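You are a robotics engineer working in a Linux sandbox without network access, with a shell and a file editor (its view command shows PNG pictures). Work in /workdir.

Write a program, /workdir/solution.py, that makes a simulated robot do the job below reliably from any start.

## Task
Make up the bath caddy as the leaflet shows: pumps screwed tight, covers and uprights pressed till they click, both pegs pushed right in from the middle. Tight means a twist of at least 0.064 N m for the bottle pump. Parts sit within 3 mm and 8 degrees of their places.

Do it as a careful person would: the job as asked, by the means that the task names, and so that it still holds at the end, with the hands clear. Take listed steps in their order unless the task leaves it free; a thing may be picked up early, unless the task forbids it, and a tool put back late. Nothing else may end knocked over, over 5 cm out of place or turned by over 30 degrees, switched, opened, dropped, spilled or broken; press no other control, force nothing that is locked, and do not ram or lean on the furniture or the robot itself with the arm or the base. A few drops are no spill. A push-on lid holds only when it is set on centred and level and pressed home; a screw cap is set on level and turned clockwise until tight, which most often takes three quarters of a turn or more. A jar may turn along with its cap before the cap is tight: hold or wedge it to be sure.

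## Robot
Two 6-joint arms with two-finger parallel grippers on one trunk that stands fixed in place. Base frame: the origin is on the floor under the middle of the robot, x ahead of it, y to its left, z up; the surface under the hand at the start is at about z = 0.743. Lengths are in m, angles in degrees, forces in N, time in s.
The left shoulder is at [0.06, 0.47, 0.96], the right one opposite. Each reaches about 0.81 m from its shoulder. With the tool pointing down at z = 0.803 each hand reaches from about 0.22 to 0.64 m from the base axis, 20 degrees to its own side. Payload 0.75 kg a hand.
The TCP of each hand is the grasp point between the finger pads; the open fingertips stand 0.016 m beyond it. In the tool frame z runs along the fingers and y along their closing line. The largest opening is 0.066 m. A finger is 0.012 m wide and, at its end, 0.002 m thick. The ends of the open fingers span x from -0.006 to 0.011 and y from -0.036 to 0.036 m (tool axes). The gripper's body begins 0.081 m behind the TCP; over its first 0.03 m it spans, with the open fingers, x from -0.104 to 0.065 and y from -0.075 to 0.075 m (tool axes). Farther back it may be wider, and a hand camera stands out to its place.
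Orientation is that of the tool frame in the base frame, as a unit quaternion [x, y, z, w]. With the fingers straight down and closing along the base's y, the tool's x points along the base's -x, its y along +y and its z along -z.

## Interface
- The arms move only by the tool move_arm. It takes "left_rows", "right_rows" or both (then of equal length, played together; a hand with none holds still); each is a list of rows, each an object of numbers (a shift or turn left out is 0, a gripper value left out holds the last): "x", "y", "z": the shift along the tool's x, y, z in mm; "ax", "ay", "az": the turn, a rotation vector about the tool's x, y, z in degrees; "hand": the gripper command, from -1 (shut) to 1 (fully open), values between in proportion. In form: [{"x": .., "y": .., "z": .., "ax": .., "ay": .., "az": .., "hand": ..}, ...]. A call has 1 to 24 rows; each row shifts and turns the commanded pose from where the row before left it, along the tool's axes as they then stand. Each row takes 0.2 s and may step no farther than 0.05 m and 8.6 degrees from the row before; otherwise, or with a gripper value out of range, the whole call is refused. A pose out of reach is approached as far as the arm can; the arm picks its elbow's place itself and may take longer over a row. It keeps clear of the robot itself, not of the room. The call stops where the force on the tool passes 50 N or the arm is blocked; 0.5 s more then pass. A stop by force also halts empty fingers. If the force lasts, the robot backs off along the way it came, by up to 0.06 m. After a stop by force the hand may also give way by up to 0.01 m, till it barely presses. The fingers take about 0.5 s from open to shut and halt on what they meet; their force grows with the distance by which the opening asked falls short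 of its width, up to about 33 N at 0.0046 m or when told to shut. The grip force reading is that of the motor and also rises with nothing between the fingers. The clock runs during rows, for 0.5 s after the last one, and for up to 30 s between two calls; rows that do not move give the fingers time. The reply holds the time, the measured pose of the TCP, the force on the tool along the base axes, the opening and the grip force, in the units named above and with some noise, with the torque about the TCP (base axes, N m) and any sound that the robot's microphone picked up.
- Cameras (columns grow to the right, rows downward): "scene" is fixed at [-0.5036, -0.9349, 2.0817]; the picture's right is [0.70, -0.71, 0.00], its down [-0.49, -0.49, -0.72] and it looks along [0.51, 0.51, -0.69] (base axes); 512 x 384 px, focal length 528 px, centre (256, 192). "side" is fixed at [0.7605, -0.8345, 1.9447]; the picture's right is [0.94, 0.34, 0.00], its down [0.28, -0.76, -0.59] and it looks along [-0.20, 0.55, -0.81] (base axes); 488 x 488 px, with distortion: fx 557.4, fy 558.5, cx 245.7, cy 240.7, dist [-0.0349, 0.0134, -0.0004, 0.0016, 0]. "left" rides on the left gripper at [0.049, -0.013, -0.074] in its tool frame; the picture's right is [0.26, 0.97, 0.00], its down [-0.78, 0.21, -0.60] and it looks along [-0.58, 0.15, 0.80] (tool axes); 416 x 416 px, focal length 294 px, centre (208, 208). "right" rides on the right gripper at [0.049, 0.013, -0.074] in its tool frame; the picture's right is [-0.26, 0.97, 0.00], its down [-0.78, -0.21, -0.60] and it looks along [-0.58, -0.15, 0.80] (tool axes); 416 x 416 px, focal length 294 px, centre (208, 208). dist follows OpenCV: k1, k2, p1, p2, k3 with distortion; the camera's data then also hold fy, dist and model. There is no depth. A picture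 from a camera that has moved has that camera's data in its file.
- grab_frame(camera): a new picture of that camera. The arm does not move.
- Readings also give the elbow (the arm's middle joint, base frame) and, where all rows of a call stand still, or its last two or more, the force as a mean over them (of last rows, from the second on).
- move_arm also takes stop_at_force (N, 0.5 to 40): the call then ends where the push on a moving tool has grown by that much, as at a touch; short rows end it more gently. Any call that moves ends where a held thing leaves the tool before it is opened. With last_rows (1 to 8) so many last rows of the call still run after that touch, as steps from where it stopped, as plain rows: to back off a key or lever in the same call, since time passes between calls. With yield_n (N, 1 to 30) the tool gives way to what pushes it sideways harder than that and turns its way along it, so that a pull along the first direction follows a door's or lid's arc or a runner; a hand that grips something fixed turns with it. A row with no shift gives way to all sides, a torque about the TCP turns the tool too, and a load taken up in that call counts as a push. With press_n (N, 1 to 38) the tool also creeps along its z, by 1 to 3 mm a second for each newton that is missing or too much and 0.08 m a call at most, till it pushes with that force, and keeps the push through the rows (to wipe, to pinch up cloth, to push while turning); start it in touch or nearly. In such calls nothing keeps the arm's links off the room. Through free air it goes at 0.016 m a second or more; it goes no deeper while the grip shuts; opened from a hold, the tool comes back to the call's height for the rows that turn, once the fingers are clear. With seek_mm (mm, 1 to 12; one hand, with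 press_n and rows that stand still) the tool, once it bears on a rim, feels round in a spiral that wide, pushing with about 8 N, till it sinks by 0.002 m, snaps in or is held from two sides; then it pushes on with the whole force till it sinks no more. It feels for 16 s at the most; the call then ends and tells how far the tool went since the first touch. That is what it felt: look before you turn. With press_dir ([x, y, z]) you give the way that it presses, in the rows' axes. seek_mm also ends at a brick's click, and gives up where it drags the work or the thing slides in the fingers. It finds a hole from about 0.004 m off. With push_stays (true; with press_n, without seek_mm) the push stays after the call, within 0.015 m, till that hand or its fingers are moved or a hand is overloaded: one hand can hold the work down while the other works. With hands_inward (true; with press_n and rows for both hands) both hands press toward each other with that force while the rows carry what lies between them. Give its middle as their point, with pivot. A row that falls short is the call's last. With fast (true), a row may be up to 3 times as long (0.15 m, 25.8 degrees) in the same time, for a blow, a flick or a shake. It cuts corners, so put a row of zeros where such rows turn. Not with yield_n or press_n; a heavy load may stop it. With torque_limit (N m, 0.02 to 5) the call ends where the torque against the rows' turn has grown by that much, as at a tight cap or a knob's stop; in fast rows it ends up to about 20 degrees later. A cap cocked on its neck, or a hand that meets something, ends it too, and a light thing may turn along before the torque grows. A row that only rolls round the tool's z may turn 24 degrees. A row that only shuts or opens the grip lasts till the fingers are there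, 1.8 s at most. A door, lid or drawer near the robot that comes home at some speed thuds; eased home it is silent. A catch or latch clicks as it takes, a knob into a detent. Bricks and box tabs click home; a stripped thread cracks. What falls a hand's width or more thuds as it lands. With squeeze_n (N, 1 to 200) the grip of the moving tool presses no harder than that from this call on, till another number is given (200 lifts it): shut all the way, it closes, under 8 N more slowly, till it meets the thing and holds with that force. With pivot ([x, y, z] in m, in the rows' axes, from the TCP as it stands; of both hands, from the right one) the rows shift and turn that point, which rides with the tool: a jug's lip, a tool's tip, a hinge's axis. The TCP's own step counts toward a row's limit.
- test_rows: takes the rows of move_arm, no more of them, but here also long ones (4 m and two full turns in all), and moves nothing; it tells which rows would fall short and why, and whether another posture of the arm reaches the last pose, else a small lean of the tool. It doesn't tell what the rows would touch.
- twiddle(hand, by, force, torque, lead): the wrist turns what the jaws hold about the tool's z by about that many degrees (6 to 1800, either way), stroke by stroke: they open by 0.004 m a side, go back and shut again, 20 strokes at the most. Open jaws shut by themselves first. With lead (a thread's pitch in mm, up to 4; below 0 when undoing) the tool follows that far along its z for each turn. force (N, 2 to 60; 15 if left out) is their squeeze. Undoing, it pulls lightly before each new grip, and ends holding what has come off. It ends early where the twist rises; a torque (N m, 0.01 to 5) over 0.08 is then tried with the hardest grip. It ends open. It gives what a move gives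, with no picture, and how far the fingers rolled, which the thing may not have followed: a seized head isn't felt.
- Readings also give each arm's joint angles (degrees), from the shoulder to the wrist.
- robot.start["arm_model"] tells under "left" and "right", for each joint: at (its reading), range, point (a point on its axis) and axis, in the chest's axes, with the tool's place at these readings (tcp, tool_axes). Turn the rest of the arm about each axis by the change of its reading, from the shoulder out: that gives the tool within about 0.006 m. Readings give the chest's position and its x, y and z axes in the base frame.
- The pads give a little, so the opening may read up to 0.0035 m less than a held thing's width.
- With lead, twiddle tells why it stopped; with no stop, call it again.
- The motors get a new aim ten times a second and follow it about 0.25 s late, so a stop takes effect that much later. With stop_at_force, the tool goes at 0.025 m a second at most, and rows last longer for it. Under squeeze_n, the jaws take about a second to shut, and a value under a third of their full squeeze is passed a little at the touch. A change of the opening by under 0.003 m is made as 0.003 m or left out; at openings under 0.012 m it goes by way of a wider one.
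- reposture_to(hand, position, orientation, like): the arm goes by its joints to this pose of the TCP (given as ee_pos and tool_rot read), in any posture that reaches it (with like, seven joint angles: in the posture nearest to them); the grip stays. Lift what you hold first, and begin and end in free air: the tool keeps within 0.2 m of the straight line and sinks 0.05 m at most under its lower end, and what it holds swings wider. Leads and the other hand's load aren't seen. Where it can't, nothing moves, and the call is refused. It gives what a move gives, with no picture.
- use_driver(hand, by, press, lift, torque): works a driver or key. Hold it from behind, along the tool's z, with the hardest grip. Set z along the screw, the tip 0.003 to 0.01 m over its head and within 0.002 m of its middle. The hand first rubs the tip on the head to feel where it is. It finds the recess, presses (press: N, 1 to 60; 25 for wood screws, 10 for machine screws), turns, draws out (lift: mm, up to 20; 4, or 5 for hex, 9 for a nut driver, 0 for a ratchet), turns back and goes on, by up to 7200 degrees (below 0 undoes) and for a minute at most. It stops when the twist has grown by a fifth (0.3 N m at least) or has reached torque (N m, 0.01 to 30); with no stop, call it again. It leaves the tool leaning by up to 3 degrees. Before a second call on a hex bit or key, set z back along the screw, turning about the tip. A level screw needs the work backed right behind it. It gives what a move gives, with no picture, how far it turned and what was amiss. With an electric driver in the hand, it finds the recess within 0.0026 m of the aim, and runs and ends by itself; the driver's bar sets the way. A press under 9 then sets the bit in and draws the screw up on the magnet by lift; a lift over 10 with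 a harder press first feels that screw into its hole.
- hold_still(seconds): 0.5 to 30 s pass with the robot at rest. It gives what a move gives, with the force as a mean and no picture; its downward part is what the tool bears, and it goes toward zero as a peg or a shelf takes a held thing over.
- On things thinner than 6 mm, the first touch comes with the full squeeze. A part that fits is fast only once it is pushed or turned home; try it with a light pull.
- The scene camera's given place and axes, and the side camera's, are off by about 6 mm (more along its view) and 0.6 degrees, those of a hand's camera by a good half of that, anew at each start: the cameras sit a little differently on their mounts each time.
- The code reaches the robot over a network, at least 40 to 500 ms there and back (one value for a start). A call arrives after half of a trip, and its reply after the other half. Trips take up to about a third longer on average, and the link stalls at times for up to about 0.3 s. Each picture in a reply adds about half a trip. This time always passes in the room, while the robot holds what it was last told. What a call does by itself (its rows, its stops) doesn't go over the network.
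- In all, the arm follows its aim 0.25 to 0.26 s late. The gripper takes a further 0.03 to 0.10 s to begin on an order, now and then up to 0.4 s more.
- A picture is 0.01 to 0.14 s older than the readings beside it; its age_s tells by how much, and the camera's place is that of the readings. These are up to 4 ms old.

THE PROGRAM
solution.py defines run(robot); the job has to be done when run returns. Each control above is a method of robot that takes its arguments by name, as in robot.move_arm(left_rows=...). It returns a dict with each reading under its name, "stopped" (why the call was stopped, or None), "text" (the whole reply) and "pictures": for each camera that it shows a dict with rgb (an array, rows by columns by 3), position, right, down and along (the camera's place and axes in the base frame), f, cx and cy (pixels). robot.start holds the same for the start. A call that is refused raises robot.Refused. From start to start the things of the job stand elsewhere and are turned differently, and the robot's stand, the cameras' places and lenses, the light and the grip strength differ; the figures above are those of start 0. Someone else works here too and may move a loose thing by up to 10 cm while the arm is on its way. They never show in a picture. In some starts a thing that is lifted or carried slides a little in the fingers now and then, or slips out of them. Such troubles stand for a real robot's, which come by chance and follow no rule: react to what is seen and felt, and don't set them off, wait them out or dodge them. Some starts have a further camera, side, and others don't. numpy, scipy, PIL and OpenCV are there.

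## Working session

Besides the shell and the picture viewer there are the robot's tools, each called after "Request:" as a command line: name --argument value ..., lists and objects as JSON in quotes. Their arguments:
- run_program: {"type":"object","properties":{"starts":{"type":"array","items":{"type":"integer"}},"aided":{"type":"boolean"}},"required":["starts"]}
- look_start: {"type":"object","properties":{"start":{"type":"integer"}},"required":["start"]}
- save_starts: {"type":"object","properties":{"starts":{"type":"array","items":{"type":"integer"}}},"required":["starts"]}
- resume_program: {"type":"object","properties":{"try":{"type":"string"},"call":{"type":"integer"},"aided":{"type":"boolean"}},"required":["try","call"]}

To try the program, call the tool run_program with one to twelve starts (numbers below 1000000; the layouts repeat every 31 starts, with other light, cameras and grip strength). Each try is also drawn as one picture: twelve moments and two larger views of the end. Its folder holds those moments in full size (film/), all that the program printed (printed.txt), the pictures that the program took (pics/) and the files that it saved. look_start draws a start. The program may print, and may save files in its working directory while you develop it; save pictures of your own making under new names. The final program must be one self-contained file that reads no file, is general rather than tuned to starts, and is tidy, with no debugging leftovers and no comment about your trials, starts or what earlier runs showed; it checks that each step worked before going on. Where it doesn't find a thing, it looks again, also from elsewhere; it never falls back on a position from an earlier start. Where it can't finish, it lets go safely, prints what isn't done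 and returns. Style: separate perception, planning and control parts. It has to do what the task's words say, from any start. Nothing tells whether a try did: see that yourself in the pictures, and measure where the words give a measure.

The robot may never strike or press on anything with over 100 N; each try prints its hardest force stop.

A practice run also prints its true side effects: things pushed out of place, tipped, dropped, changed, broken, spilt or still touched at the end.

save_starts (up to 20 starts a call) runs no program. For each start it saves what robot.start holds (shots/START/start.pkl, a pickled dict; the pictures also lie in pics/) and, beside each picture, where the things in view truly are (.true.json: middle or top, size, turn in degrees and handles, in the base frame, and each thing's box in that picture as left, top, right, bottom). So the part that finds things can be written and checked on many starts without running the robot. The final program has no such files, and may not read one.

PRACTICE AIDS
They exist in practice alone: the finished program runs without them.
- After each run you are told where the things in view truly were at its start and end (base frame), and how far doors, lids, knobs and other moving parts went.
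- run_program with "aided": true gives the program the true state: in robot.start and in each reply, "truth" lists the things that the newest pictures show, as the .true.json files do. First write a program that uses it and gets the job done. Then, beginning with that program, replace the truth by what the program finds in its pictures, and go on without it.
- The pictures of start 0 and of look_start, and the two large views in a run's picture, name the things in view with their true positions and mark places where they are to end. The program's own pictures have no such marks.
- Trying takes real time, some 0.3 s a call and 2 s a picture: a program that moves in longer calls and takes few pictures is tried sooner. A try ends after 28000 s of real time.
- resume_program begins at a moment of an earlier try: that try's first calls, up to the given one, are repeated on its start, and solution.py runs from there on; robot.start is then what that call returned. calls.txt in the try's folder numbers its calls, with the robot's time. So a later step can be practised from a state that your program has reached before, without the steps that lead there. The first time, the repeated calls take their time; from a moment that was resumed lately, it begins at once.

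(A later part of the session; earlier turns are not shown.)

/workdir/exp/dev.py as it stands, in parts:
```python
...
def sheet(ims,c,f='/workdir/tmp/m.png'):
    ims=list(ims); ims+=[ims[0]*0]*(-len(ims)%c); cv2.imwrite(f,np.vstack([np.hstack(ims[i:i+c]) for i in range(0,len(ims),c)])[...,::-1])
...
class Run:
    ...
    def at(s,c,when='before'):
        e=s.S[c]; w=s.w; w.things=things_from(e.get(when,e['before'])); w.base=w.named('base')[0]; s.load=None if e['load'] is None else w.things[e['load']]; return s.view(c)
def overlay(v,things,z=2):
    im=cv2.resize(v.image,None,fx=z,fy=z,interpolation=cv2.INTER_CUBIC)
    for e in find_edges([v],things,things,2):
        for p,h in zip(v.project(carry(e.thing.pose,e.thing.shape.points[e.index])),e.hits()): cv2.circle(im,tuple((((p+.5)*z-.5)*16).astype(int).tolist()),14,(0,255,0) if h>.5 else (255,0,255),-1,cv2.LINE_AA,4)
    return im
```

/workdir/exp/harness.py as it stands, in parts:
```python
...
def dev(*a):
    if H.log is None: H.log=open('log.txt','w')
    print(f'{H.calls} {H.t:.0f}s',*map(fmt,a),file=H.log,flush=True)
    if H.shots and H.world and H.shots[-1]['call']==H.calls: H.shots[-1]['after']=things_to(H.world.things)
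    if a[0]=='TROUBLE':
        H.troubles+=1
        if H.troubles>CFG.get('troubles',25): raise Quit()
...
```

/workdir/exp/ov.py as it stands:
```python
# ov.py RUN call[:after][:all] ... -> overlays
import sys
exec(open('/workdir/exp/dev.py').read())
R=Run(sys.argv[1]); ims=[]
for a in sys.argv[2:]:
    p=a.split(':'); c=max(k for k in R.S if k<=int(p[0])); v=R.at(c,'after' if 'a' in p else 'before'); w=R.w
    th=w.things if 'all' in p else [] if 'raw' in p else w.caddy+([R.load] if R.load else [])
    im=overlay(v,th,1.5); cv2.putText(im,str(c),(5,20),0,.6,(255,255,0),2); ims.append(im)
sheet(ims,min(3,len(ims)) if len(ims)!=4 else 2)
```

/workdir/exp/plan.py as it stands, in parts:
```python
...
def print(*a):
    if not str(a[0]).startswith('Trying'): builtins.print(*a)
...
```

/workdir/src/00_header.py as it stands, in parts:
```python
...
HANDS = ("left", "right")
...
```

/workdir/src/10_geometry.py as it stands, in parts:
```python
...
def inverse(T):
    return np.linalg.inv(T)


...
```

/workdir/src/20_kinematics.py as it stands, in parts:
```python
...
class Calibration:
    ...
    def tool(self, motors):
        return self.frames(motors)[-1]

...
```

View /workdir/tmp/m.png

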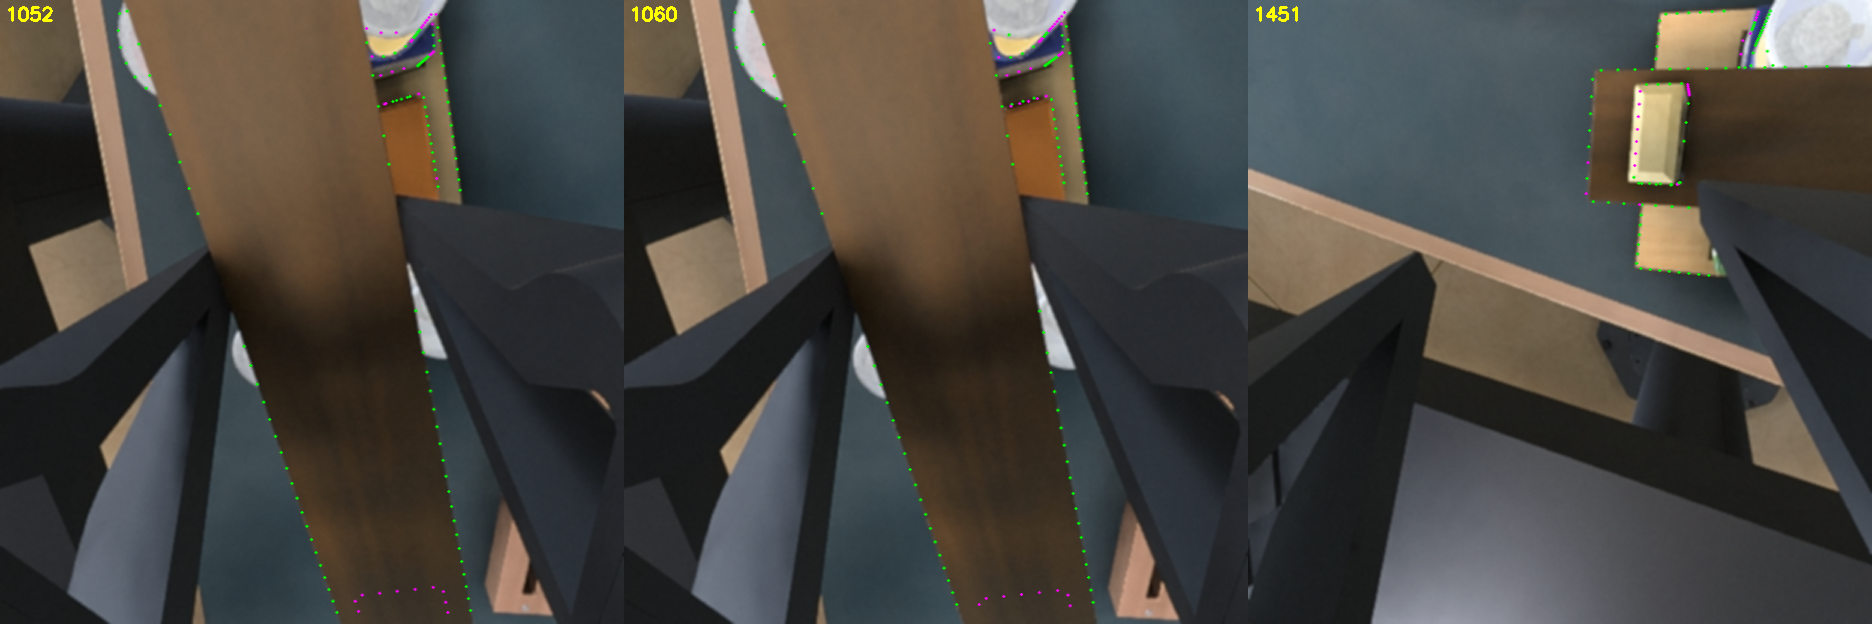

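```bash
cd /workdir; export OMP_NUM_THREADS=1; cat > tmp/a.py <<'E'
exec(open('/workdir/exp/dev.py').read())
R=Run('028_start11'); prev=None
for c in R.S:
    if 1035<c<1452:
        for when in ('before','after'):
            if when not in R.S[c]: continue
            T=[t for t in R.S[c][when] if t[0]=='handle'][0][1]
            if prev is not None and R.S[c]['load'] is None:
                d=(inverse(prev)@T)[:3,3]*1000
                if np.abs(d).max()>.01: print(c,when,d.round(1))
            prev=T
            if R.S[c]['load'] is not None and when=='after' and c%6==0: print('   ',c,(inverse(T)@R.w.calibration['right'].tool(R.S[c]['motors']))[:3,3].round(4)*1000)
for h in HANDS: print((R.w.calibration[h].errors).round(3))
E
python tmp/a.py; python exp/ov.py 028_start11 1042:a:all 1148:all 1150:all; cat src/42_calibrate.py | sed -n 45,112p; grep -n -A62 "^class Calibration" src/20_kinematics.py
```

```text
1042 after [-1.4  0.4  0.2]
    1068 [ 6.5  0.2 18.1]
    1092 [ 6.8  0.2 17.4]
    1116 [ 7.2  0.2 16.6]
    1122 [ 7.3  0.2 16.4]
    1128 [ 7.4  0.2 16.4]
1139 before [ -0.2  -0.5 -51.5]
1152 after [ 1.   0.2 -0. ]
1156 after [-1.9  0.3  0. ]
    1176 [ 7.7  0.2 17.8]
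    1224 [ 8.   0.3 21.8]
    1230 [ 8.1  0.3 21.6]
    1236 [ 8.2  0.3 21.5]
1247 before [  1.2   2.  -49.4]
1260 after [ 0.6 -0.4 -0. ]
1263 after [-2.   0.1  0.2]
    1278 [29.   0.2 21.4]
    1296 [28.7  0.2 21.4]
    1326 [28.6  0.2 21.1]
    1338 [28.5  0.1 21.1]
1349 before [ -3.    1.4 -50.5]
1364 after [-1.2 -0.3  0. ]
1366 after [0.7 0.5 0.4]
    1374 [-2.3 -0.3 18.5]
    1392 [-1.9 -0.3 18.5]
    1404 [-1.7 -0.3 18.3]
    1416 [-1.5 -0.3 18.2]
    1434 [-6.1 -0.3 18.5]
1443 before [-14.1   2.5 -40.4]
1443 after [ 0.  -0.2 -0.6]
1451 after [ 6.8 -0.1 -0.2]
[ 0.    0.    0.   -0.   -0.01  0.01  0.    0.    0.    0.    0.01  0.    0.    0.   -0.    0.   -0.    0.   -0.    0.   -0.   -0.02 -0.   -0.   -0.   -0.    0.   -0.    0.    0.   -0.   -0.    0.   -0.03  0.   -0.
  0.   -0.   -0.01  0.   -0.   -0.    0.   -0.08 -0.3  -0.06  0.28  0.  ]
[-0.   -0.   -0.    0.   -0.   -0.01 -0.    0.   -0.    0.    0.01 -0.   -0.    0.   -0.    0.   -0.   -0.    0.    0.   -0.    0.02 -0.   -0.    0.    0.    0.    0.   -0.    0.   -0.    0.    0.    0.01 -0.   -0.
 -0.   -0.   -0.   -0.   -0.   -0.    0.   -0.04 -0.3   0.01  0.17  0.  ]
    if pose is None:
        return 0.0, None
    base = Thing(KINDS["base"], pose, KINDS["base"].rests[0])
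    return fit_things([base], [view], [], leeway(20, 20, 8, 15), (10, 8, 6, 4, 3, 2)), base


def adjust(world, found, tolerance):
    """One step of fitting both arms' errors, the table's height, the kit's size and the things' places."""
    things = list({id(edges.thing): edges.thing for edges in found}.values())
    calibrations = [world.calibration[hand] for hand in HANDS]
    width = len(calibrations[0].errors)
    rows, misses, weights = [], [], []
    for edges in found:
        keep = slice(None, None, max(1, edges.count // 60))
        points, pulls, miss = (values[keep] for values in edges.linearised())
        row = np.zeros((len(miss), 2 * width + 2 + 3 * len(things)))
        arm, place = HANDS.index(edges.view.hand), 2 * width + 2 + 3 * things.index(edges.thing)
        lever = points - edges.thing.pose[:3, 3]
        row[:, arm * width:(arm + 1) * width] = calibrations[arm].sensitivity(edges.view.motors, points, pulls)
        row[:, 2 * width:2 * width + 2] = np.c_[pulls[:, 2], np.sum(lever * pulls, 1)]
        row[:, place:place + 3] = np.c_[pulls[:, :2], np.cross(lever, pulls)[:, 2]]
        rows.append(row)
        misses.append(miss)
        weights.append(edges.weight[keep])
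    free = np.zeros(2 + 3 * len(things))
    step = robust_step(np.vstack(rows), np.concatenate(misses), np.concatenate(weights), tolerance,
                       np.concatenate([c.spread for c in calibrations] + [free + 0.1]),
                       np.concatenate([c.errors for c in calibrations] + [free]))
    left, right, (rise, growth), moves = np.split(step, [width, 2 * width, 2 * width + 2])
    calibrations[0].correct(left)
    calibrations[1].correct(right)
    for thing, (x, y, spin) in zip(things, moves.reshape(-1, 3)):
        thing.pose = shift(x, y) @ about(thing.pose[:3, 3], turn("z", np.degrees(spin))) @ thing.pose
    world.rescale(rise, 1 + growth)
    for view in {id(edges.view): edges.view for edges in found}.values():
        calibration = world.calibration[view.hand]
        view.place(calibration.tool(view.motors) @ calibration.mount)


def calibrate_on_base(world, views):
    """Bring both arms' views of the base into agreement; False if too few of them show it."""
    sightings = [(view, base) for view in views for support, base in [sight_base(view, world.table)] if support > 0.6]
    if min(sum(view.hand == hand for view, _ in sightings) for hand in HANDS) < 5:
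        return False
    first = sightings[0][1]
    world.base = Thing(first.kind, shift(*first.pose[:2, 3], world.table) @ turn("z", heading(first.pose[:, 0])),
                       first.rest)
    world.things = [world.base]
    found = []
    for view, base in sightings:
        if base.pose[:, 0] @ world.base.pose[:, 0] < 0:
            base.pose = base.pose @ turn("z", 180)
        found.append(Edges(view, base, [], 2))
        found[-1].thing = world.base
    for tolerance in (50, 10, 3, 1, 0.6):
        adjust(world, found, tolerance)
    return True


def refine_calibration(world, views):
    """Fit the arms' errors to everything known that lies flat on the table."""
    things = [thing for thing in world.things if thing.rest and thing.rest.firm]
    for reach in (3, 2):
        for view in views:
            view.locate(world.calibration[view.hand])
        adjust(world, find_edges(views, things, world.things, reach), reach / 4)
    for view in views:
        view.locate(world.calibration[view.hand])
143:class Calibration:
144-    """How an arm and its camera truly lie, given the motors' readings.
145-
146-    The errors are a small screw before each joint and one at the camera, then each joint's flex under weight.
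147-    """
148-
149-    def __init__(self, hand, given_mount):
150-        self.hand, self.given_mount = hand, given_mount
151-        spread = np.tile([0.5 * MM] * 3 + [0.07] * 3, (7, 1))
152-        spread[0] = [2 * MM] * 3 + [0.2] * 3
153-        spread[6] = [3 * MM, 3 * MM, 6 * MM, 0.3, 0.3, 0.3]
154-        for i, (axis, offset) in enumerate(zip(JOINT_AXES, (1.2, 0.7, 0.7, 3, 3, 3))):
155-            spread[i, 3 + "xyz".index(axis)] = offset
156-        spread[:, 3:] = np.radians(spread[:, 3:])
157-        self.spread = np.r_[spread.ravel(), np.full(6, 0.4)]
158-        self.errors = np.zeros(len(self.spread))
159-        self.correct(0.0)
160-
161-    def correct(self, step):
162-        self.errors += step
163-        screws = [screw(x) for x in self.errors[:42].reshape(7, 6)]
164-        self.links, self.mount = screws[:6], self.given_mount @ screws[6]
165-
166-    def frames(self, motors):
167-        return link_frames(self.hand, motors + self.errors[42:] * droop(self.hand, motors), self.links)
168-
169-    def tool(self, motors):
170-        return self.frames(motors)[-1]
171-
172-    def motors_for(self, q):
173-        """The motor angles that truly put the tool where the ideal arm has it in posture q."""
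174-        motors = q.copy()
175-        for _ in range(3):
176-            motors += joint_step(self.hand, q, self.tool(motors), forward(self.hand, q))
177-        return motors
178-
179-    def sensitivity(self, motors, points, pulls):
180-        """Change of measured edge positions with each error; pulls are their gradients in space."""
181-        frames = self.frames(motors)
182-        frames[-1] = frames[-1] @ self.mount
183-        columns = [np.c_[pulls @ F[:3, :3], np.cross(points - F[:3, 3], pulls) @ F[:3, :3]] for F in frames]
184-        joints = np.stack([columns[i][:, 3 + "xyz".index(axis)] for i, axis in enumerate(JOINT_AXES)], 1)
185-        return -np.hstack(columns + [joints * np.radians(droop(self.hand, motors))])
```

View /workdir/tmp/m.png

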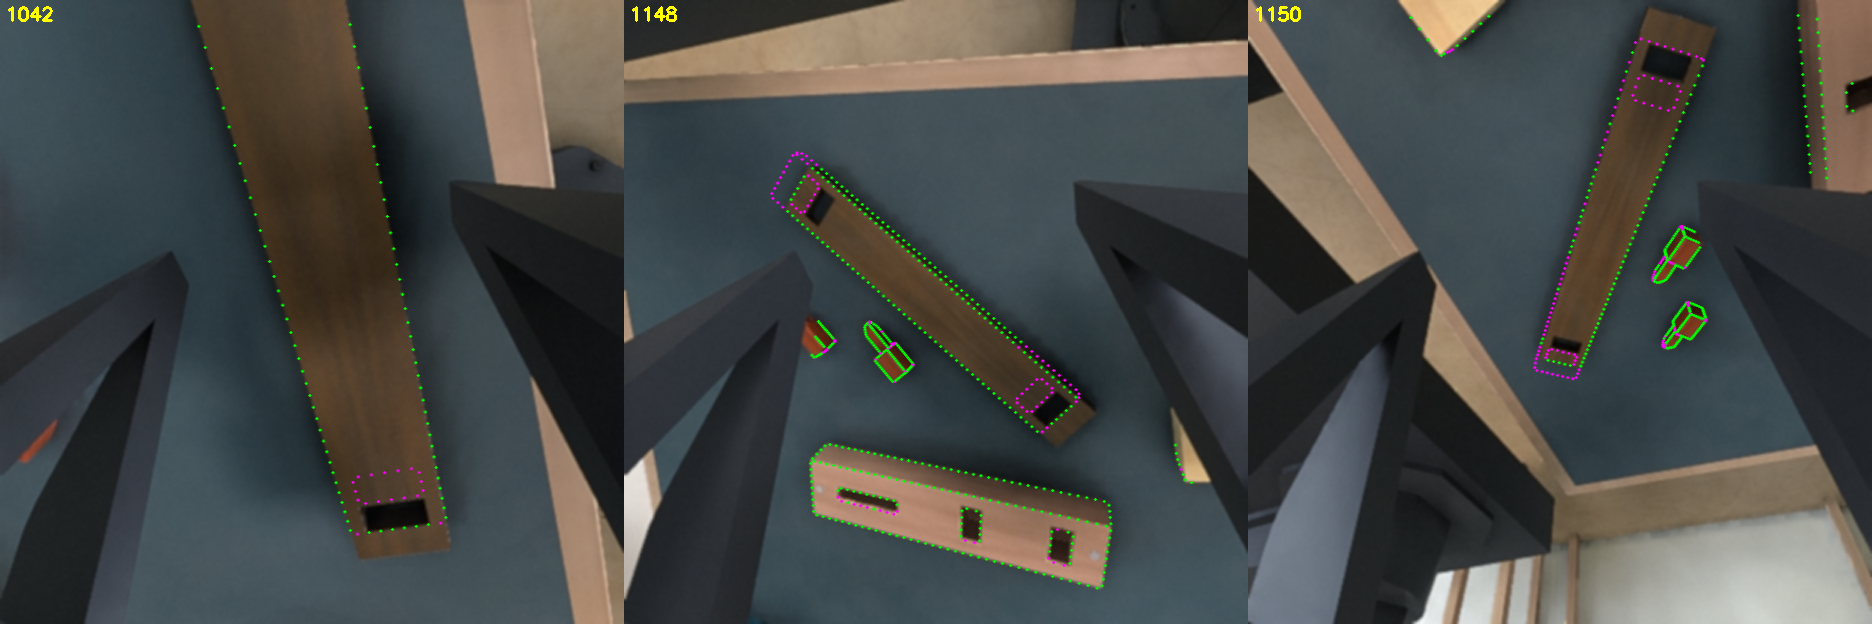

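```bash
cd /workdir; export OMP_NUM_THREADS=1; cat > tools/lg <<'E'
#!/bin/bash
# lg RUN from to [grep -E pattern]
awk -v a=$2 -v b=$3 '$1>=a && $1<=b' /workdir/runs/$1/log.txt | cut -d' ' -f1,3- | cut -c1-120 | grep -E "${4:-.}" | grep -v "stops so far: [0-9]*, the hardest at [0-9]* N$"
E
chmod +x tools/lg; grep -n "===== .*upright" runs/028_start1[45]/log.txt; tools/lg 028_start14 700 990 "MOVE upr|gate 2[01]|roam|bottom|insp|sight up" | awk '/MOVE upr/{p=1} p'; tools/lg 028_start15 900 1200 "MOVE upr|gate (19|2[01])|roam|bottom|insp|sight up" | awk '/MOVE upr/{p=1} p'; tools/lg 028_start12 148 193 "MOVE|gate|sight|load|shut"
```

```text
runs/028_start14/log.txt:373:788 1563s ===== left upright cpu 62 real 1279
runs/028_start14/log.txt:440:901 1768s ===== right upright cpu 65 real 1500
runs/028_start14/log.txt:441:1291 2509s ===== right upright cpu 81 real 1955
runs/028_start15/log.txt:457:988 2032s ===== left upright cpu 66 real 1709
runs/028_start15/log.txt:520:1104 2242s ===== right upright cpu 69 real 1917
runs/028_start15/log.txt:521:1502 3014s ===== right upright cpu 88 real 2386
788 MOVE upright right 177 via cost 4.75 14.1 at [535.2 -174.6 745.5] tilt 15.0 q [32 57 57 16 60 -72]
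791 sight upright 0.90 [1.1 0]
806 MOVE upright right 168 final cost 2.88 4.66 at [410.3 -348.9 745.5] tilt 45.0 q [-13 31 133 82 45 -157]
809 sight upright 0.88 [0.9 0.2]
822 gate 21.3 [1.4 2.4 18.4 0.6 -0.1 -0.4]
827 gate 21.3 [1.2 2.3 17.5 0.6 -0.4 -0.1]
831 gate 21.3 [0.2 2.5 19.3 0.5 -0.1 -0.1]
839 gate 21.3 [1.4 3.1 18.5 0.8 -0.4 -0.1]
844 gate 21.3 [0.5 3.1 18.2 0.6 -0.2 0.1]
851 gate 21.3 [1.4 2.5 19.3 0.5 -0.4 0.3]
859 gate 21.3 [0.3 2.6 17.7 0.5 -0.1 -0]
865 gate 21.3 [1.1 2 18.3 0.6 -0.2 -0.2]
872 gate 21.3 [0.4 3.7 18.8 0.8 -0.1 -0.3]
878 gate 21.3 [1.4 1.6 18.2 0.5 -0.4 0.1]
882 gate 21.3 [1.5 0.2 13.2 0 -0 -0.1]
883 bottom [2.7 2 3.6 0.4 -0.4 -0.1]
888 inspect 0.86 [1.3 0.8] [-0.6 -0.4 1.3]
901 inspect 0.92 [0.4 1.1] [-0.3 -0.1 0.2]
988 MOVE upright right 110 final cost 0.49 1.20 at [601.4 -134 821.1] tilt 29.9 q [37 47 61 -21 48 -137]
990 sight upright 0.89 [0.2 0.3]
1003 gate 20.4 [2.3 2.2 17.9 0.4 -0.5 0.2]
1011 gate 20.4 [2.8 2.6 17.9 0.7 -0.7 0]
1016 gate 20.4 [2.5 2 17.6 0.5 -0.4 -0.1]
1022 gate 20.4 [1.5 1.9 17.8 0.3 -0.3 0.2]
1027 gate 20.4 [2.3 2.4 18.2 0.4 -0.6 0.1]
1033 gate 20.4 [2.2 1.4 17.6 0.3 -0.6 -0]
1041 gate 20.4 [1.1 2.9 19.5 0.7 -0.3 0]
1048 gate 20.4 [1.7 3.8 19.6 0.8 -0.5 0.1]
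1056 gate 20.4 [1.8 1.4 16.8 0.5 -0.5 -0.2]
1064 gate 20.4 [3.6 3.4 19.7 0.6 -0.5 -0.2]
1072 gate 20.4 [2 3.4 19.1 0.8 -0.4 -0.1]
1080 gate 20.4 [1 0.8 11.7 0.1 -0.3 0.1]
1081 bottom [0.7 1 -1 0.2 -0.2 0.3]
1086 inspect 0.27 [4.2 0.8] [-3.7 3.2 0.3]
1095 inspect more 0.90 [0.9 0.6] [-0.4 0.3 0.8]
1104 inspect 0.55 [1 0.3] [-0.4 0.3 1]
148 MOVE token right 1 final cost 0.08 0.13 at [541.4 -349.9 779.7] tilt 0.22 q [14 39 81 0 59 111]
152 sight token 0.71 [0.5 0.7]
154 shut [-0.1 0.8 0.3 0.1 -0.2 -0.1] op 6.50 7.49
156 load 0.83 [0.6 0.5 -1.6 -2.2 1.2 0.4] op 6.50
158 load 0.73 [0.6 0.2 0.1 -1.5 2.9 0.6] op 6.50
162 gate 20.6 [0.7 0.3 21.2 0.2 -0 -0.1]
165 load 0.64 [0.7 0.3 -0.9 -1.8 1.8 0.3] op 6.50
168 gate 20.6 [0.6 1.5 21.5 0.3 0 0]
170 load 0.61 [2.5 0.8 0.1 -2.1 0.9 0.1] op 6.50
175 gate 20.6 [1.3 1.8 21.4 0.4 -0.2 -0]
178 load 0.60 [-1.3 -0.4 -0.7 1.5 -0.5 -0.2] op 6.50
181 gate 20.6 [1.4 0 22.2 0.2 -0.2 -0.1]
183 load 0.62 [0.5 0.5 -2 -2.3 3.7 0.4] op 6.50
185 gate 20.6 [1.3 1.4 24.5 0.5 -0.3 0]
188 load 0.55 [1.1 -0 4.9 -0.9 6.4 1.3] op 6.50
193 gate 20.6 [-0.5 0.1 20.5 0.2 -0.3 0.1]
```

```bash
cd /workdir; export OMP_NUM_THREADS=1; cat > exp/ov.py <<'E'
# ov.py RUN call[:a][:all|raw] ... [RUN2 ...] -> overlays
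import sys
exec(open('/workdir/exp/dev.py').read())
ims=[]; Z=float(os.environ.get('Z',1.2))
for a in sys.argv[1:]:
    if 'start' in a: R=Run(a); continue
    p=a.split(':'); c=max(k for k in R.S if k<=int(p[0])); v=R.at(c,'after' if 'a' in p else 'before'); w=R.w
    th=w.things if 'all' in p else [] if 'raw' in p else w.caddy+([R.load] if R.load else [])
    im=overlay(v,th,Z); cv2.putText(im,str(c),(5,20),0,.6,(255,255,0),2); ims.append(im)
sheet(ims,min(3,len(ims)) if len(ims)%4 else 4)
E
python exp/ov.py 028_start14 825:a 028_start15 1006:a 028_start12 156:a 170:a
```

```text
(no output)
```

View /workdir/tmp/m.png

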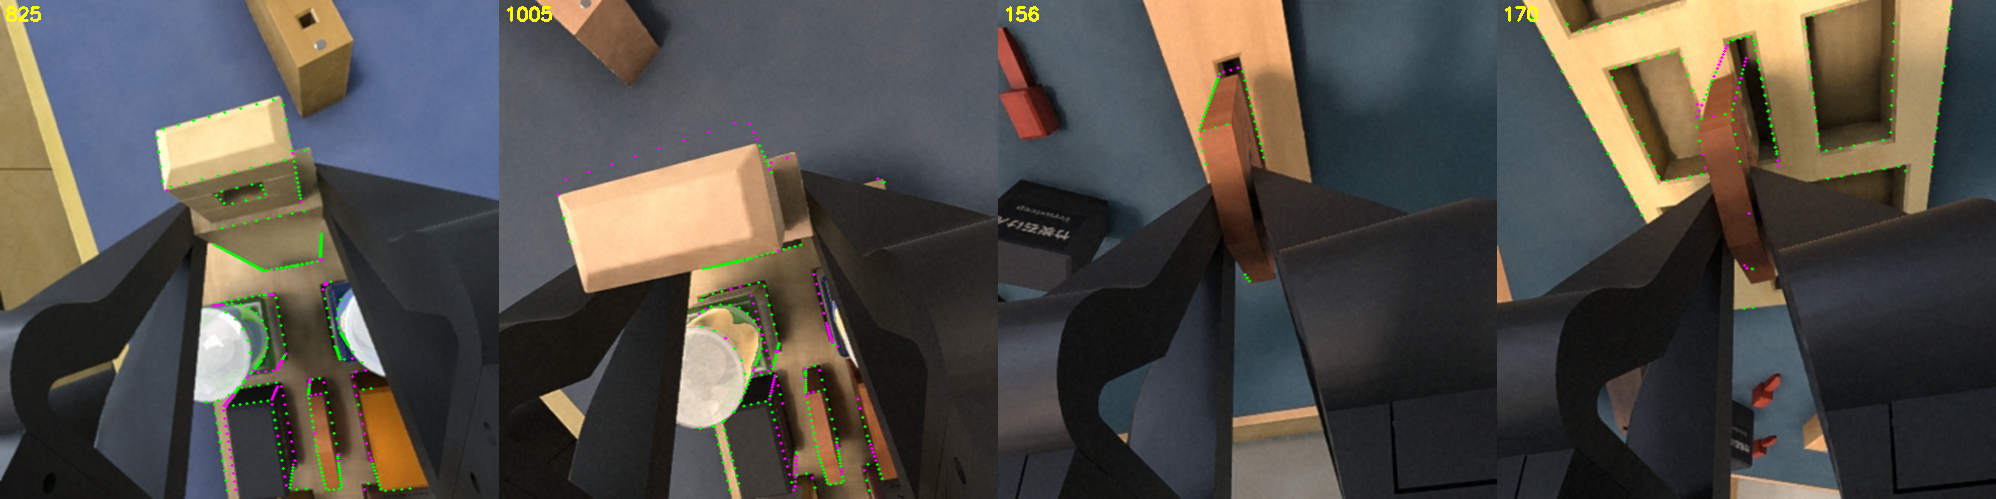

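```bash
cd /workdir; cat src/50_paths.py; sed -n 1,285p src/54_grasps.py; sed -n 312,322p src/54_grasps.py
```

```text
# ======================================================================================================
# Planning: clearance, routes and viewpoints
# ======================================================================================================

FULL_OPENING = 0.066
FINGER = skin(finger_solids(0.0)[1::2], 8)
GRIPPER_BODY = skin([block((-30, 27), 160, (-103, -67)), block((33, 73), 70, (-103, -61)),
                     block((-109, -30), 52, (-135, -80)), block(70, 80, (-225, -103))], 22)
TRUNK = solid("trunk", block((-200, 170), 1240, (0, 835)), block((-200, 80), 400, (0, 2000)),
              *(drum(170, -160, 40, 8) + shoulder(hand) / MM for hand in HANDS))
FAR_SIDE = solid("far side of the table", block((700, 1200), 1600, (0, 1060)))
AMPLE = 0.02


def gripper_points(opening):
    """Points all over the gripper, for one opening or many."""
    sides = np.repeat([0.5, -0.5, 0], [len(FINGER), len(FINGER), len(GRIPPER_BODY)])
    return np.vstack([FINGER, FINGER * [1, -1, 1], GRIPPER_BODY]) + np.multiply.outer(opening, np.outer(sides, [0, 1, 0]))


def clearance(world, hand, postures, points, obstacles):
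    """For each posture, how far the forearm and points that ride with the tool stay from the obstacles.

    The table's height is known so well that a millimetre over it counts for five.
    """
    frames = link_frames(hand, postures)
    points = carry(frames[-1], points)
    gaps = np.minimum(distance_to(obstacles, points, AMPLE), 5 * (points[..., 2] - world.table)).min(-1)
    forearm = np.linspace(frames[2][..., :3, 3], frames[3][..., :3, 3], 8, axis=-2)
    return np.minimum(gaps, np.minimum(distance_to(obstacles, forearm, 0.07), forearm[..., 2] - world.table).min(-1) - 0.05)


def raised(hand, q, points, height, fold):
    """The posture with the elbow folded further and the shoulder lifted till the points clear the height."""
    q = q + np.array([0, -0.5, 1, 0, 0, 0]) * np.clip(150 - q[2], 0, fold)
    while q[1] > -60 and carry(forward(hand, q), points)[:, 2].min() < height:
        q = q - [0, 2, 0, 0, 0, 0]
    return q


def rounded(hand, corners):
    """Evenly spaced postures through the corners, with the bends smoothed."""
    postures, marks = measure_path(hand, np.array(corners), 15, 5)
    postures = respace(postures, marks, np.linspace(0, marks[-1], int(marks[-1]) + 3))
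    for _ in range(3):
        postures[1:-1] = (postures[:-2] + postures[1:-1] + postures[2:]) / 3
    return postures


def shortfall(world, hand, path, points, obstacles):
    """By how much a path comes nearer to the obstacles than it need, given how near its ends are."""
    gaps = clearance(world, hand, path, points, obstacles)
    ramp = np.arange(len(path)) * 0.003 - 0.003
    return np.max(np.minimum(np.minimum(gaps[0] + ramp, gaps[-1] + ramp[::-1]), 0.9 * AMPLE) - gaps)


def plan_route(world, hand, start, goal, points, obstacles):
    """Postures from start to goal, as low as they can pass clear of the obstacles."""
    routes = []
    for height, fold in ((0, 0), (0.10, 0), (0.15, 0), (0.22, 0), (0.15, 25), (0.22, 25), (0.28, 0), (0.15, 50),
                         (0.22, 50), (0.28, 30), (0.34, 50), (0.28, 75)):
        ends = [raised(hand, q, points, world.table + height, fold) for q in (start, goal)]
        path = rounded(hand, [start, *ends, goal])
        routes.append((shortfall(world, hand, path, points, obstacles), path))
        if routes[-1][0] <= 0:
            break
    lack, path = min(routes, key=lambda route: route[0])
    if lack > AMPLE:
        raise Trouble(f"the {hand} arm has no clear way")
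    return path


def lookouts(world, hand, targets, distances, points, obstacles):
    """A few hundred clear postures whose cameras aim at the targets from the given range of distances."""
    rng, count = world.rng, 6000
    cameras = (shift(*targets[rng.integers(len(targets), size=count)].T) @ turn("z", rng.uniform(0, 360, count))
               @ turn("y", rng.uniform(25, 90, count)) @ shift(-rng.uniform(*distances, count)) @ turn("y", 90)
               @ turn("z", rng.uniform(0, 360, count)) @ turn("x", -14))
    postures = posture(hand, cameras @ inverse(world.calibration[hand].mount))
    plain = (np.abs(postures[:, 0] + 25 * SIDE[hand]) < 55) & (postures[:, 1] > -35) & (np.abs(postures[:, 3]) < 100)
    postures = postures[plain & (joint_margin(postures) > 6)][:900]
    return postures[clearance(world, hand, postures, points[::2], obstacles + [FAR_SIDE]) > 0.9 * AMPLE][:400]


def sight_lines(world, hand, postures, targets):
    """For each posture and target, the line to the camera, and whether it shows between the open fingers."""
    cameras = forward(hand, postures) @ world.calibration[hand].mount
    local = carry(inverse(cameras), targets)
    across, down = np.abs(local[..., 0]) / np.abs(local[..., 2]), local[..., 1] / np.abs(local[..., 2])
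    seen = (local[..., 2] > 0) & (across < 0.66) & (np.abs(down) < 0.66) & ((down < -0.3) | (across < 0.25))
    return cameras[:, None, :3, 3] - targets, seen


def plan_views(world, hand, postures, targets, count, start, variety=0.0):
    """Some of the postures, in a short tour, that show all the targets from several sides.

    With variety, postures unlike those already chosen are preferred; without it, those near the start.
    """
    lines, seen = sight_lines(world, hand, postures, targets)
    for row, line in zip(seen, lines):
        row[row] = unhidden(targets[row], targets[0] + line[0], world.fixtures)
    gains = seen / np.linalg.norm(lines, axis=-1)
    appeal = np.ones(len(postures)) if variety else 1 / (400 + np.linalg.norm(postures - start, axis=1))
    chosen = []
    for _ in range(min(count, len(postures))):
        best = np.argmax(gains.sum(1) * appeal)
        chosen.append(postures[best])
        gains *= np.where(seen[best], np.clip(angle_between(lines, lines[best]) / 60, 0.15, 0.6), 1)
        appeal *= np.clip(np.linalg.norm((postures - postures[best]) / [60, 60, 60, 60, 60, 120], axis=1), 0, 1) ** variety
    return short_tour(start, chosen)


def short_tour(start, postures):
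    def length(tour):
        return np.linalg.norm(np.diff([start, *tour], axis=0) * [2, 2, 1.5, 1, 1, 1], axis=1).sum()

    tour = sorted(postures, key=lambda q: q[5])
    for i, j in list(itertools.combinations(range(len(tour) + 1), 2)) * 4:
        tour = min(tour, tour[:i] + tour[i:j][::-1] + tour[j:], key=length)
    return tour
# ======================================================================================================
# Planning: grasps, and moves by way of the table
# ======================================================================================================

PAD = np.array([3.5, 0, 8]) * MM        # the spot between the pads where a thing is held
FINGERTIP = 16.6 * MM
CLOSING = {"x": turn("z", 90), "y": np.eye(4), "z": turn("x", 90)}
SPARES = (24, 15, 9, 5)                 # millimetres by which the fingers may open wider than a thing
TABLE_RISE = 0.05


@dataclass(eq=False)
class Hold:
    """A way for a hand to meet a thing at some pose."""
    hand: str
    grasp: int              # holds with the same hand and grasp have the thing the same way in the fingers
    tool: np.ndarray
    posture: np.ndarray
    above: np.ndarray       # the posture from which the tool comes straight down
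    width: float
    cost: float
    opening: float = None   # how wide the fingers can open there, once that has been worked out

    @property
    def rise(self):
        return forward(self.hand, self.above)[2, 3] - self.tool[2, 3]


def leaning(frame, leans):
    """Tool poses that close along the frame's y, come down its z or lean from it, and face either way."""
    return np.array([frame @ turn("y", lean) @ TOOL_DOWN @ turn("z", flip) for lean in leans for flip in (0, 180)])


@functools.cache
def grasps(kind, scale):
    """The tool's poses on a thing, with the width held and a cost for each."""
    rows = []
    for pinch, shallow in itertools.product(kind.pinches, (0, 1)):
        frame = shift(*np.array(pinch.point) * MM * scale) @ turn("z", pinch.spin) @ CLOSING[pinch.axis]
        leans = range(-60, 61, 15) if pinch.sunk else range(0, 360 if kind.period == 360 else 181, 15)
        width = pinch.width * MM * scale
        rows += [(tool, width, pinch.cost + 0.6 * shallow)
                 for tool in leaning(frame, leans) @ shift(*-PAD - shallow * 4 * MM * UP)
                 if pinch.sunk or kind.shape.distance(carry(tool, gripper_points(width + 2 * MM))).min() > 0]
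    return tuple(np.array(column) for column in zip(*rows))


def reachable(tools, names, widths, costs, rise, least_margin=1.0):
    """The holds at those of the tool poses that an arm can come down on from rise higher."""
    costs = costs + 0.5 * (angle_between(tools[:, :3, 2], -UP) / 45) ** 2 + 4 * np.abs(tools[:, 2, 1])
    costs = costs + np.clip(-tools[:, 2, 0], 0, 1)          # the camera sees little from the lower side
    found = []
    for hand in HANDS:
        low, _, high = postures = posture(hand, shift(z=[[0], [rise / 2], [rise]]) @ tools)
        margin, sweep = joint_margin(postures).min(0), np.abs(high - low).max(1)
        total = costs + np.clip(1 - margin / 10, 0, 1) + sweep / 100 + np.abs(low[:, 3]) / 400
        found += [Hold(hand, names[i], tools[i], low[i], high[i], widths[i], total[i])
                  for i in np.flatnonzero((margin > least_margin) & (sweep < 57 - 2 * least_margin))]
    return found


def grasps_at(world, kind, pose):
    """The tool poses, from above, on a thing at a pose, with the number, width and cost of each one's grasp."""
    tools, widths, costs = grasps(kind, world.scale)
    poses = alike(kind, pose)
    slopes = np.einsum("pk,gkj->pgj", poses[:, 2, :3], tools[:, :3, :3])
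    p, g = np.nonzero((np.abs(slopes[..., 1]) < 0.6) & (slopes[..., 2] < 0.05))
    return poses[p] @ tools[g], g, widths[g], costs[g]


def holds(world, kind, pose, rise):
    """All the ways in which the hands reach a thing at a pose, whatever may be in the way."""
    return reachable(*grasps_at(world, kind, pose), rise)


def skewed_holds(world, thing, rise):
    """Holds that meet a thing askew, so that it has to turn into line as the fingers shut."""
    tools, names, widths, costs = grasps_at(world, thing.kind, thing.pose)
    found = []
    for lean, spin in itertools.product(range(-30, 31, 10), range(-45, 46, 15)):
        skew = about(PAD, turn("z", spin) @ turn("x", lean))
        slant = angle_between(skew[:3, 1], [0, 1, 0])
        needed = (widths + 16 * MM * np.sin(np.radians(slant))) / np.cos(np.radians(slant))
        fit = needed < FULL_OPENING - 5 * MM
        found += reachable(tools[fit] @ skew, names[fit], needed[fit], costs[fit] + 1 + slant / 5, rise)
    found = sorted(found, key=lambda hold: hold.cost)[:3000]
    return [hold for hold in found if thing.distance(carry(hold.tool, gripper_points(hold.width + 4 * MM))).min() > 0]


def vet(world, found, obstacles, spares=SPARES):
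    """Choose how wide the fingers open at each hold, and add to its cost what the lack of room is worth."""
    for hand in {hold.hand for hold in found}:
        group = [hold for hold in found if hold.hand == hand]
        postures, widths = np.array([hold.posture for hold in group]), np.array([hold.width for hold in group])
        rooms, openings = np.full(len(group), -np.inf), widths.copy()
        index = np.arange(len(group))
        for spare in spares:
            index = index[rooms[index] < spare / 2 + 1]
            if len(index):
                trial = np.minimum(widths[index] + spare * MM, FULL_OPENING)
                gaps = clearance(world, hand, postures[index], gripper_points(trial), obstacles + [TRUNK]) / MM
                openings[index] = np.where(gaps > rooms[index] + 0.1, trial, openings[index])
                rooms[index] = np.maximum(rooms[index], np.minimum(gaps, spare / 2 + 1))
                index = index[gaps > -25]
        shut_rooms = clearance(world, hand, postures, gripper_points(widths), obstacles) / MM
        for hold, room, shut_room, opening in zip(group, rooms, shut_rooms, openings):
            hold.opening, room = opening, min(room, 2 * shut_room)
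            hold.cost += (max(8 - room, 0) / 4) ** 2 if room > 0.3 else np.inf


def best_of_each_grasp(world, found, obstacles):
    """For each hand and grasp the cheapest of the holds that has room."""
    waiting, best = sorted(found, key=lambda hold: hold.cost), {}
    while waiting:
        vet(world, waiting[:150], obstacles)
        for hold in waiting[:150]:
            best[hold.hand, hold.grasp] = min(best.get((hold.hand, hold.grasp), hold), hold, key=lambda hold: hold.cost)
        bound = min(hold.cost for hold in best.values()) + 9
        waiting = [hold for hold in waiting[150:] if hold.cost <= min(bound, best.get((hold.hand, hold.grasp), hold).cost)]
    return [hold for hold in best.values() if hold.cost < np.inf]


def best_pair(takes, leaves):
    """The cheapest way to take a thing and leave it with the same grasp: its cost and the two holds."""
    cheapest = {(hold.hand, hold.grasp): hold for hold in sorted(takes, key=lambda hold: -hold.cost)}
    pairs = ((cheapest.get((leave.hand, leave.grasp)), leave) for leave in leaves)
    return min(((take.cost + leave.cost, take, leave) for take, leave in pairs if take),
               key=lambda pair: pair[0], default=(np.inf, None, None))


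@dataclass
class Move:
    """The first leg of the cheapest way to bring a thing somewhere."""
    thing: Thing
    take: Hold
    destination: np.ndarray
    cost: float
    final: bool


def best_chain(world, thing, chains, bound=np.inf):
    """The best of some chains of stations, each with a cost of its own; holds are vetted only when they lead."""
    queue = sorted((cost, i) for i, (cost, _) in enumerate(chains))
    while queue and queue[0][0] < bound:
        estimate, i = heapq.heappop(queue)
        own_cost, stations = chains[i]
        legs = [best_pair(*pair) for pair in zip(stations, stations[1:])]
        cost = own_cost + sum(leg[0] for leg in legs)
        if cost <= estimate + 0.3:
            unvetted = {hold: None for leg in legs for hold in leg[1:] if hold.opening is None}
            if not unvetted:
                _, take, leave = legs[0]
                destination = leave.tool @ inverse(grasps(thing.kind, world.scale)[0][leave.grasp])
                return Move(thing, take, destination, cost, len(legs) == 1)
            vet(world, list(unvetted), world.others(thing))
        heapq.heappush(queue, (cost, i))
    return None


def free_poses(world, thing, rests, count, reserved=()):
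    """Random poses on the mat, within easy reach, that leave a thing well clear of all else."""
    rng, tries = world.rng, 25 * count
    attitudes = np.array([resting_pose(thing.kind, rest, world.scale) for rest in rests])
    spots = np.c_[rng.uniform(0.26, 0.7, tries), rng.uniform(-0.6, 0.6, tries), np.full(tries, world.table)]
    poses = shift(*spots.T) @ turn("z", rng.uniform(0, 360, tries)) @ attitudes[rng.integers(len(rests), size=tries)]
    poses = poses[reach_to(spots) < 0.69]
    points = carry(poses, thing.shape.skin[::len(thing.shape.skin) // 50])
    obstacles = [*world.others(thing), *reserved, FAR_SIDE]
    gaps = np.minimum(distance_to(obstacles, points, 0.04), -world.mat.distance(points)).min(1)
    return poses[gaps > 0.028][:count]


def table_rests(kind):
    """The ways in which a thing may safely be left on the table."""
    return [rest for rest in kind.rests if not rest.hidden][:1 if kind.name in ("pump", "upright") else 3]


def pick_rise(thing):
    """How far a thing is lifted straight up, to come out of any rack."""
    return 0.08 if thing.kind.name in ("pump", "upright") and thing.pose[2, 2] > 0.7 else TABLE_RISE


def least_cost(found):
    return min((hold.cost for hold in found), default=np.inf)


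def takes_of(world, thing, skewed=False):
    """The holds by which a thing can be picked up; those that have failed on it cost more."""
    rise = pick_rise(thing)
    found = skewed_holds(world, thing, rise) if skewed else holds(world, thing.kind, thing.pose, rise)
    for hold in found:
        hold.cost += 0.7 * world.failures[thing.kind, hold.hand, hold.grasp]
    return best_of_each_grasp(world, found, world.others(thing))


def plan_move(world, thing, takes, goal, rise):
    """A move of a thing to the goal, or to a spot on the table from which a new grasp gets it there."""
    leaves = best_of_each_grasp(world, holds(world, thing.kind, goal, rise), world.others(thing))
    direct = best_chain(world, thing, [(0, (takes, leaves))])
    bound = direct.cost if direct else np.inf
    if 3.5 + least_cost(takes) + least_cost(leaves) >= bound:
        return direct
    stops = [(np.linalg.norm(pose[:3, 3] - thing.middle), holds(world, thing.kind, pose, TABLE_RISE))
             for pose in free_poses(world, thing, table_rests(thing.kind), 150)]
    once = [(3 + way, (takes, stop, leaves)) for way, stop in stops]
    twice = [(6 + way, (takes, stop, then, leaves)) for (way, stop), (_, then) in itertools.permutations(stops[:35], 2)]
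    return best_chain(world, thing, once, bound) or direct or best_chain(world, thing, twice)


def plan_clearing(world, thing, reserved):
    """A move of a thing to a free spot nearby, away from the reserved things."""
    takes = takes_of(world, thing) or takes_of(world, thing, skewed=True)
    rests = [thing.rest] if thing.rest in table_rests(thing.kind) else table_rests(thing.kind)
    chains = [(4 * np.linalg.norm(pose[:3, 3] - thing.middle), (takes, holds(world, thing.kind, pose, TABLE_RISE)))
              for pose in free_poses(world, thing, rests, 150, reserved)]
    return best_chain(world, thing, chains)


def in_the_way(world, thing, pose, rise):
    """The loose things that keep the fingers from the best hold on a thing at a pose, and the room that it needs."""
    loose = [other for other in world.loose if other is not thing]
    found = best_of_each_grasp(world, holds(world, thing.kind, pose, rise), world.others(thing, *loose))
    if not found:
        return [], []
    hold = min(found, key=lambda hold: hold.cost)
    points = carry(hold.tool, gripper_points(hold.opening))
    room = solid("room", np.vstack([points, points * [1, 1, 0]]) / MM)
    return [other for other in loose if other.distance(points).min() < MM], [room]


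def best_hold(world, candidates, obstacles, spares):
    """The cheapest of some holds once they are vetted."""
    waiting, vetted = sorted(candidates, key=lambda hold: hold.cost), []
    while waiting and waiting[0].cost < least_cost(vetted):
        vet(world, waiting[:50], obstacles, spares)
        vetted, waiting = vetted + waiting[:50], waiting[50:]
    if least_cost(vetted) == np.inf:
        raise Trouble("the hand does not get there")
    return min(vetted, key=lambda hold: hold.cost)


def plain_holds(tools, width, rise, costs=0.0, hands=HANDS):
    found = reachable(tools, np.zeros(len(tools)), np.full(len(tools), width), costs, rise, -2.0)
    return [hold for hold in found if hold.hand in hands]


def plan_leave(world, arm, poses, rise):
    """A hold at which an arm leaves its load, just as it sits in the fingers, at the nearest of some poses."""
    thing = arm.load
    tools = np.reshape([alike(thing.kind, pose) for pose in poses], (-1, 4, 4)) @ inverse(arm.load_pose)
    ways = np.linalg.norm(tools[:, :3, 3] - thing.middle, axis=1)
    return best_hold(world, plain_holds(tools, arm.opening + MM, rise, 4 * ways, [arm.hand]), world.others(thing), SPARES)


def plan_unloading(world, arm):
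    """A pose on the table at which an arm can leave its load: flat if the grasp allows, else nearly so."""
    flat = [rest.attitude for rest in arm.load.kind.rests if not rest.hidden]
    tipped = [turn("y", lean) @ TOOL_DOWN @ arm.load_pose for lean in (-45, 45)]
    for attitudes, lift in itertools.product((flat[:1], flat, tipped), (0, 6, 14)):
        poses = free_poses(world, arm.load, [Rest(attitude, lift=lift) for attitude in attitudes], 100)
        with contextlib.suppress(Trouble):
            return plan_leave(world, arm, poses, TABLE_RISE).tool @ arm.load_pose
    raise Trouble(f"there is no room to put the {arm.load.kind.name} down")


def plan_press(world, thing):
    """A hold at which the fingertips stand on the middle of a thing's top."""
    top = thing.pose @ shift(z=thing.shape.corners[:, 2].max())
    tools = np.vstack([leaning(frame, range(-50, 51, 10)) for frame in alike(thing.kind, top)])
    lower_edge = PAD[0] - 5 * MM * np.clip(tools[:, 2, 0] / 0.15, -1, 1)
    width = 15 * MM if thing.kind.name == "cover" else 11 * MM
    return best_hold(world, plain_holds(tools @ shift(-lower_edge, 0, -FINGERTIP), width, 0.035), world.others(thing), (1,))


def plan_squeeze(world, peg):
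    """A hold at which the fingers close on a peg's head and the far side of its tenon, over the peg's point."""
    seat, size = world.seat(peg.place), MM * world.scale
    gap = max(0.0, -(inverse(seat) @ peg.pose)[0, 3])
    middle = (-10.2 * size - min(gap, 3 * MM)) / 2
    tools = leaning(seat @ shift(middle, 0, 10 * size) @ CLOSING["x"], range(-60, 61, 10)) @ shift(-PAD[0], 0, -FINGERTIP)
    tools = shift(z=5 * MM * np.abs(tools[:, 2, 0])) @ tools
    width = 2 * (middle + gap + 21.8 * size)
    return best_hold(world, plain_holds(tools, width, 0.035), world.others(*world.caddy), (16,))


    fit = (reach < 0.587) & (overhang < 0.025)
    poses, costs, others = poses[fit], costs[fit], world.others(base)
    half, to_base = base.shape.corners.max(0)[:2], inverse(poses)
    gaps = np.array([(np.abs(carry(to_base, carry(thing.pose, thing.shape.skin[::3]))[..., :2]) - half).max(-1).min(-1)
                     for thing in others])
    fixed = np.array([[thing in world.fixtures] for thing in others])
    costs += np.where(gaps < 0.01, np.where(fixed, np.inf, 2.5), np.clip(1 - gaps / 0.025, 0, 1)).sum(0)
    return [(poses[i], [thing for thing, gap in zip(others, gaps[:, i]) if gap < 0.01])
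            for i in np.argsort(costs)[:1500] if costs[i] < np.inf]
```

```bash
cd /workdir; export OMP_NUM_THREADS=1; tools/lg 028_start11 1458 1492;  tools/lg 028_start13 986 1013 | grep -v host; tools/lg 028_start11 835 853; python exp/ov.py 028_start11 1463:a 1476:a:all 1480:a:all 1492:a 028_start13 990:a 1000:a:all 1004:a:all 1060:a
```

```text
1458 shut [0.1 -0.5 -0.6 -0.2 -0.1 -0.2] op 13.9 14.9
1460 load 0.86 [-0 -0 0.7 -0.2 0.5 0.4] op 13.9
1464 caddy 0.86 [0 -0.3 0.4 -0.3 -0 -0.1]
1464 host [0 0 -0]
1464 load 0.83 [-0.1 0 0.1 0.1 0.3 -0.3] op 13.9
1465 over [0.3 0.1 0.2 0.4 -0.1 0.1]
1466 landed [0.5 -0.3 0.7 0.2 -0.1 -0.1]
1467 slid 0.87 [1.5 28.8 0.3 -0.7 -0 -0.3]
1472 caddy 0.76 [1.1 7.2 -0.4 0.3 0.1 -1.1]
1472 host [-0.1 0.7 0]
1472 inspect 0.85 [6.5 1.3] [-6.4 -1.3 0.3]
1480 inspect more 0.83 [6.7 1.9] [-6.5 -1.3 -0.2]
1480 TROUBLE the left peg does not sit right
1480 MOVE peg left 49 final cost 1.00 1.74 at [386.4 87.7 931.6] tilt 1.77 q [-51 35 60 2 85 31]
1484 sight peg 0.84 [0.3 2.4]
1485 down [-2.2 -1.7 -0.1 0.1 0.2 0] op 30.2 29.9
1487 shut [-1 1.1 -2.3 0.4 0.3 -0.1] op 13.9 14.9
1489 load 0.53 [0.7 -0 2.3 -0.2 1.9 0.8] op 13.9
1492 caddy 0.25 [0 -0 -0.1 -0.3 -0.1 -0]
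1492 TROUBLE the caddy is not where it was
987 caddy 0.80 [0.5 -0.7 -1.6 -0.1 -0.4 -0.1]
987 load 0.86 [0 -0 -0.2 0 0.1 0] op 12.3
989 over [0.3 0.4 -1 -0 -0.1 0.2]
990 landed [0.2 0.1 0.2 0.1 -0.1 -0]
991 slid 0.84 [25.4 2 0.2 -0.2 0.6 0.6]
995 caddy 0.84 [6.6 -0.9 0.2 -0 -0.1 2]
995 inspect 0.85 [7.1 1.6] [-6.9 1.5 0.1]
1004 inspect more 0.80 [7 1.5] [-6.8 1.6 0]
1004 TROUBLE the right peg does not sit right
1004 MOVE peg right 49 final cost 1.06 1.96 at [512.1 -145.7 907.4] tilt 1.12 q [37 40 55 -0 83 -139]
1006 sight peg 0.92 [0.4 1.2]
1007 down [0.2 -0.3 1.5 0.1 0.1 -0] op 38.0 37.6
1008 shut [0.4 -0.6 -0.4 0.1 0.1 -0] op 12.3 13.6
1011 load 0.55 [0 0 1.6 -0 2.4 -0.2] op 12.3
1013 caddy 0.30 [0 0 0.2 -0.1 0.3 -0]
1013 TROUBLE the caddy is not where it was
835 over [0.6 -0.1 1.1 -0.1 -0.2 0.3]
836 gate 23.4 [-0.5 -0.6 15.7 -0.2 -0.1 0.1]
837 bottom [1 -1.4 4.2 -0.6 -0.4 0.1]
842 caddy 0.45 [-3.6 10.9 -0.6 -0 -0 2.3]
842 host [-0.2 0 -0]
842 inspect 0.35 [15.6 0.8] [14.8 -0.3 5.8]
853 inspect more 0.82 [5.7 1] [5.2 -0.4 0.3]
853 TROUBLE the back right cover does not sit right
853 MOVE cover right 0 final cost 0.08 0.20 at [444.3 -78.8 854.7] tilt 0.22 q [45 45 55 0 80 64]
```

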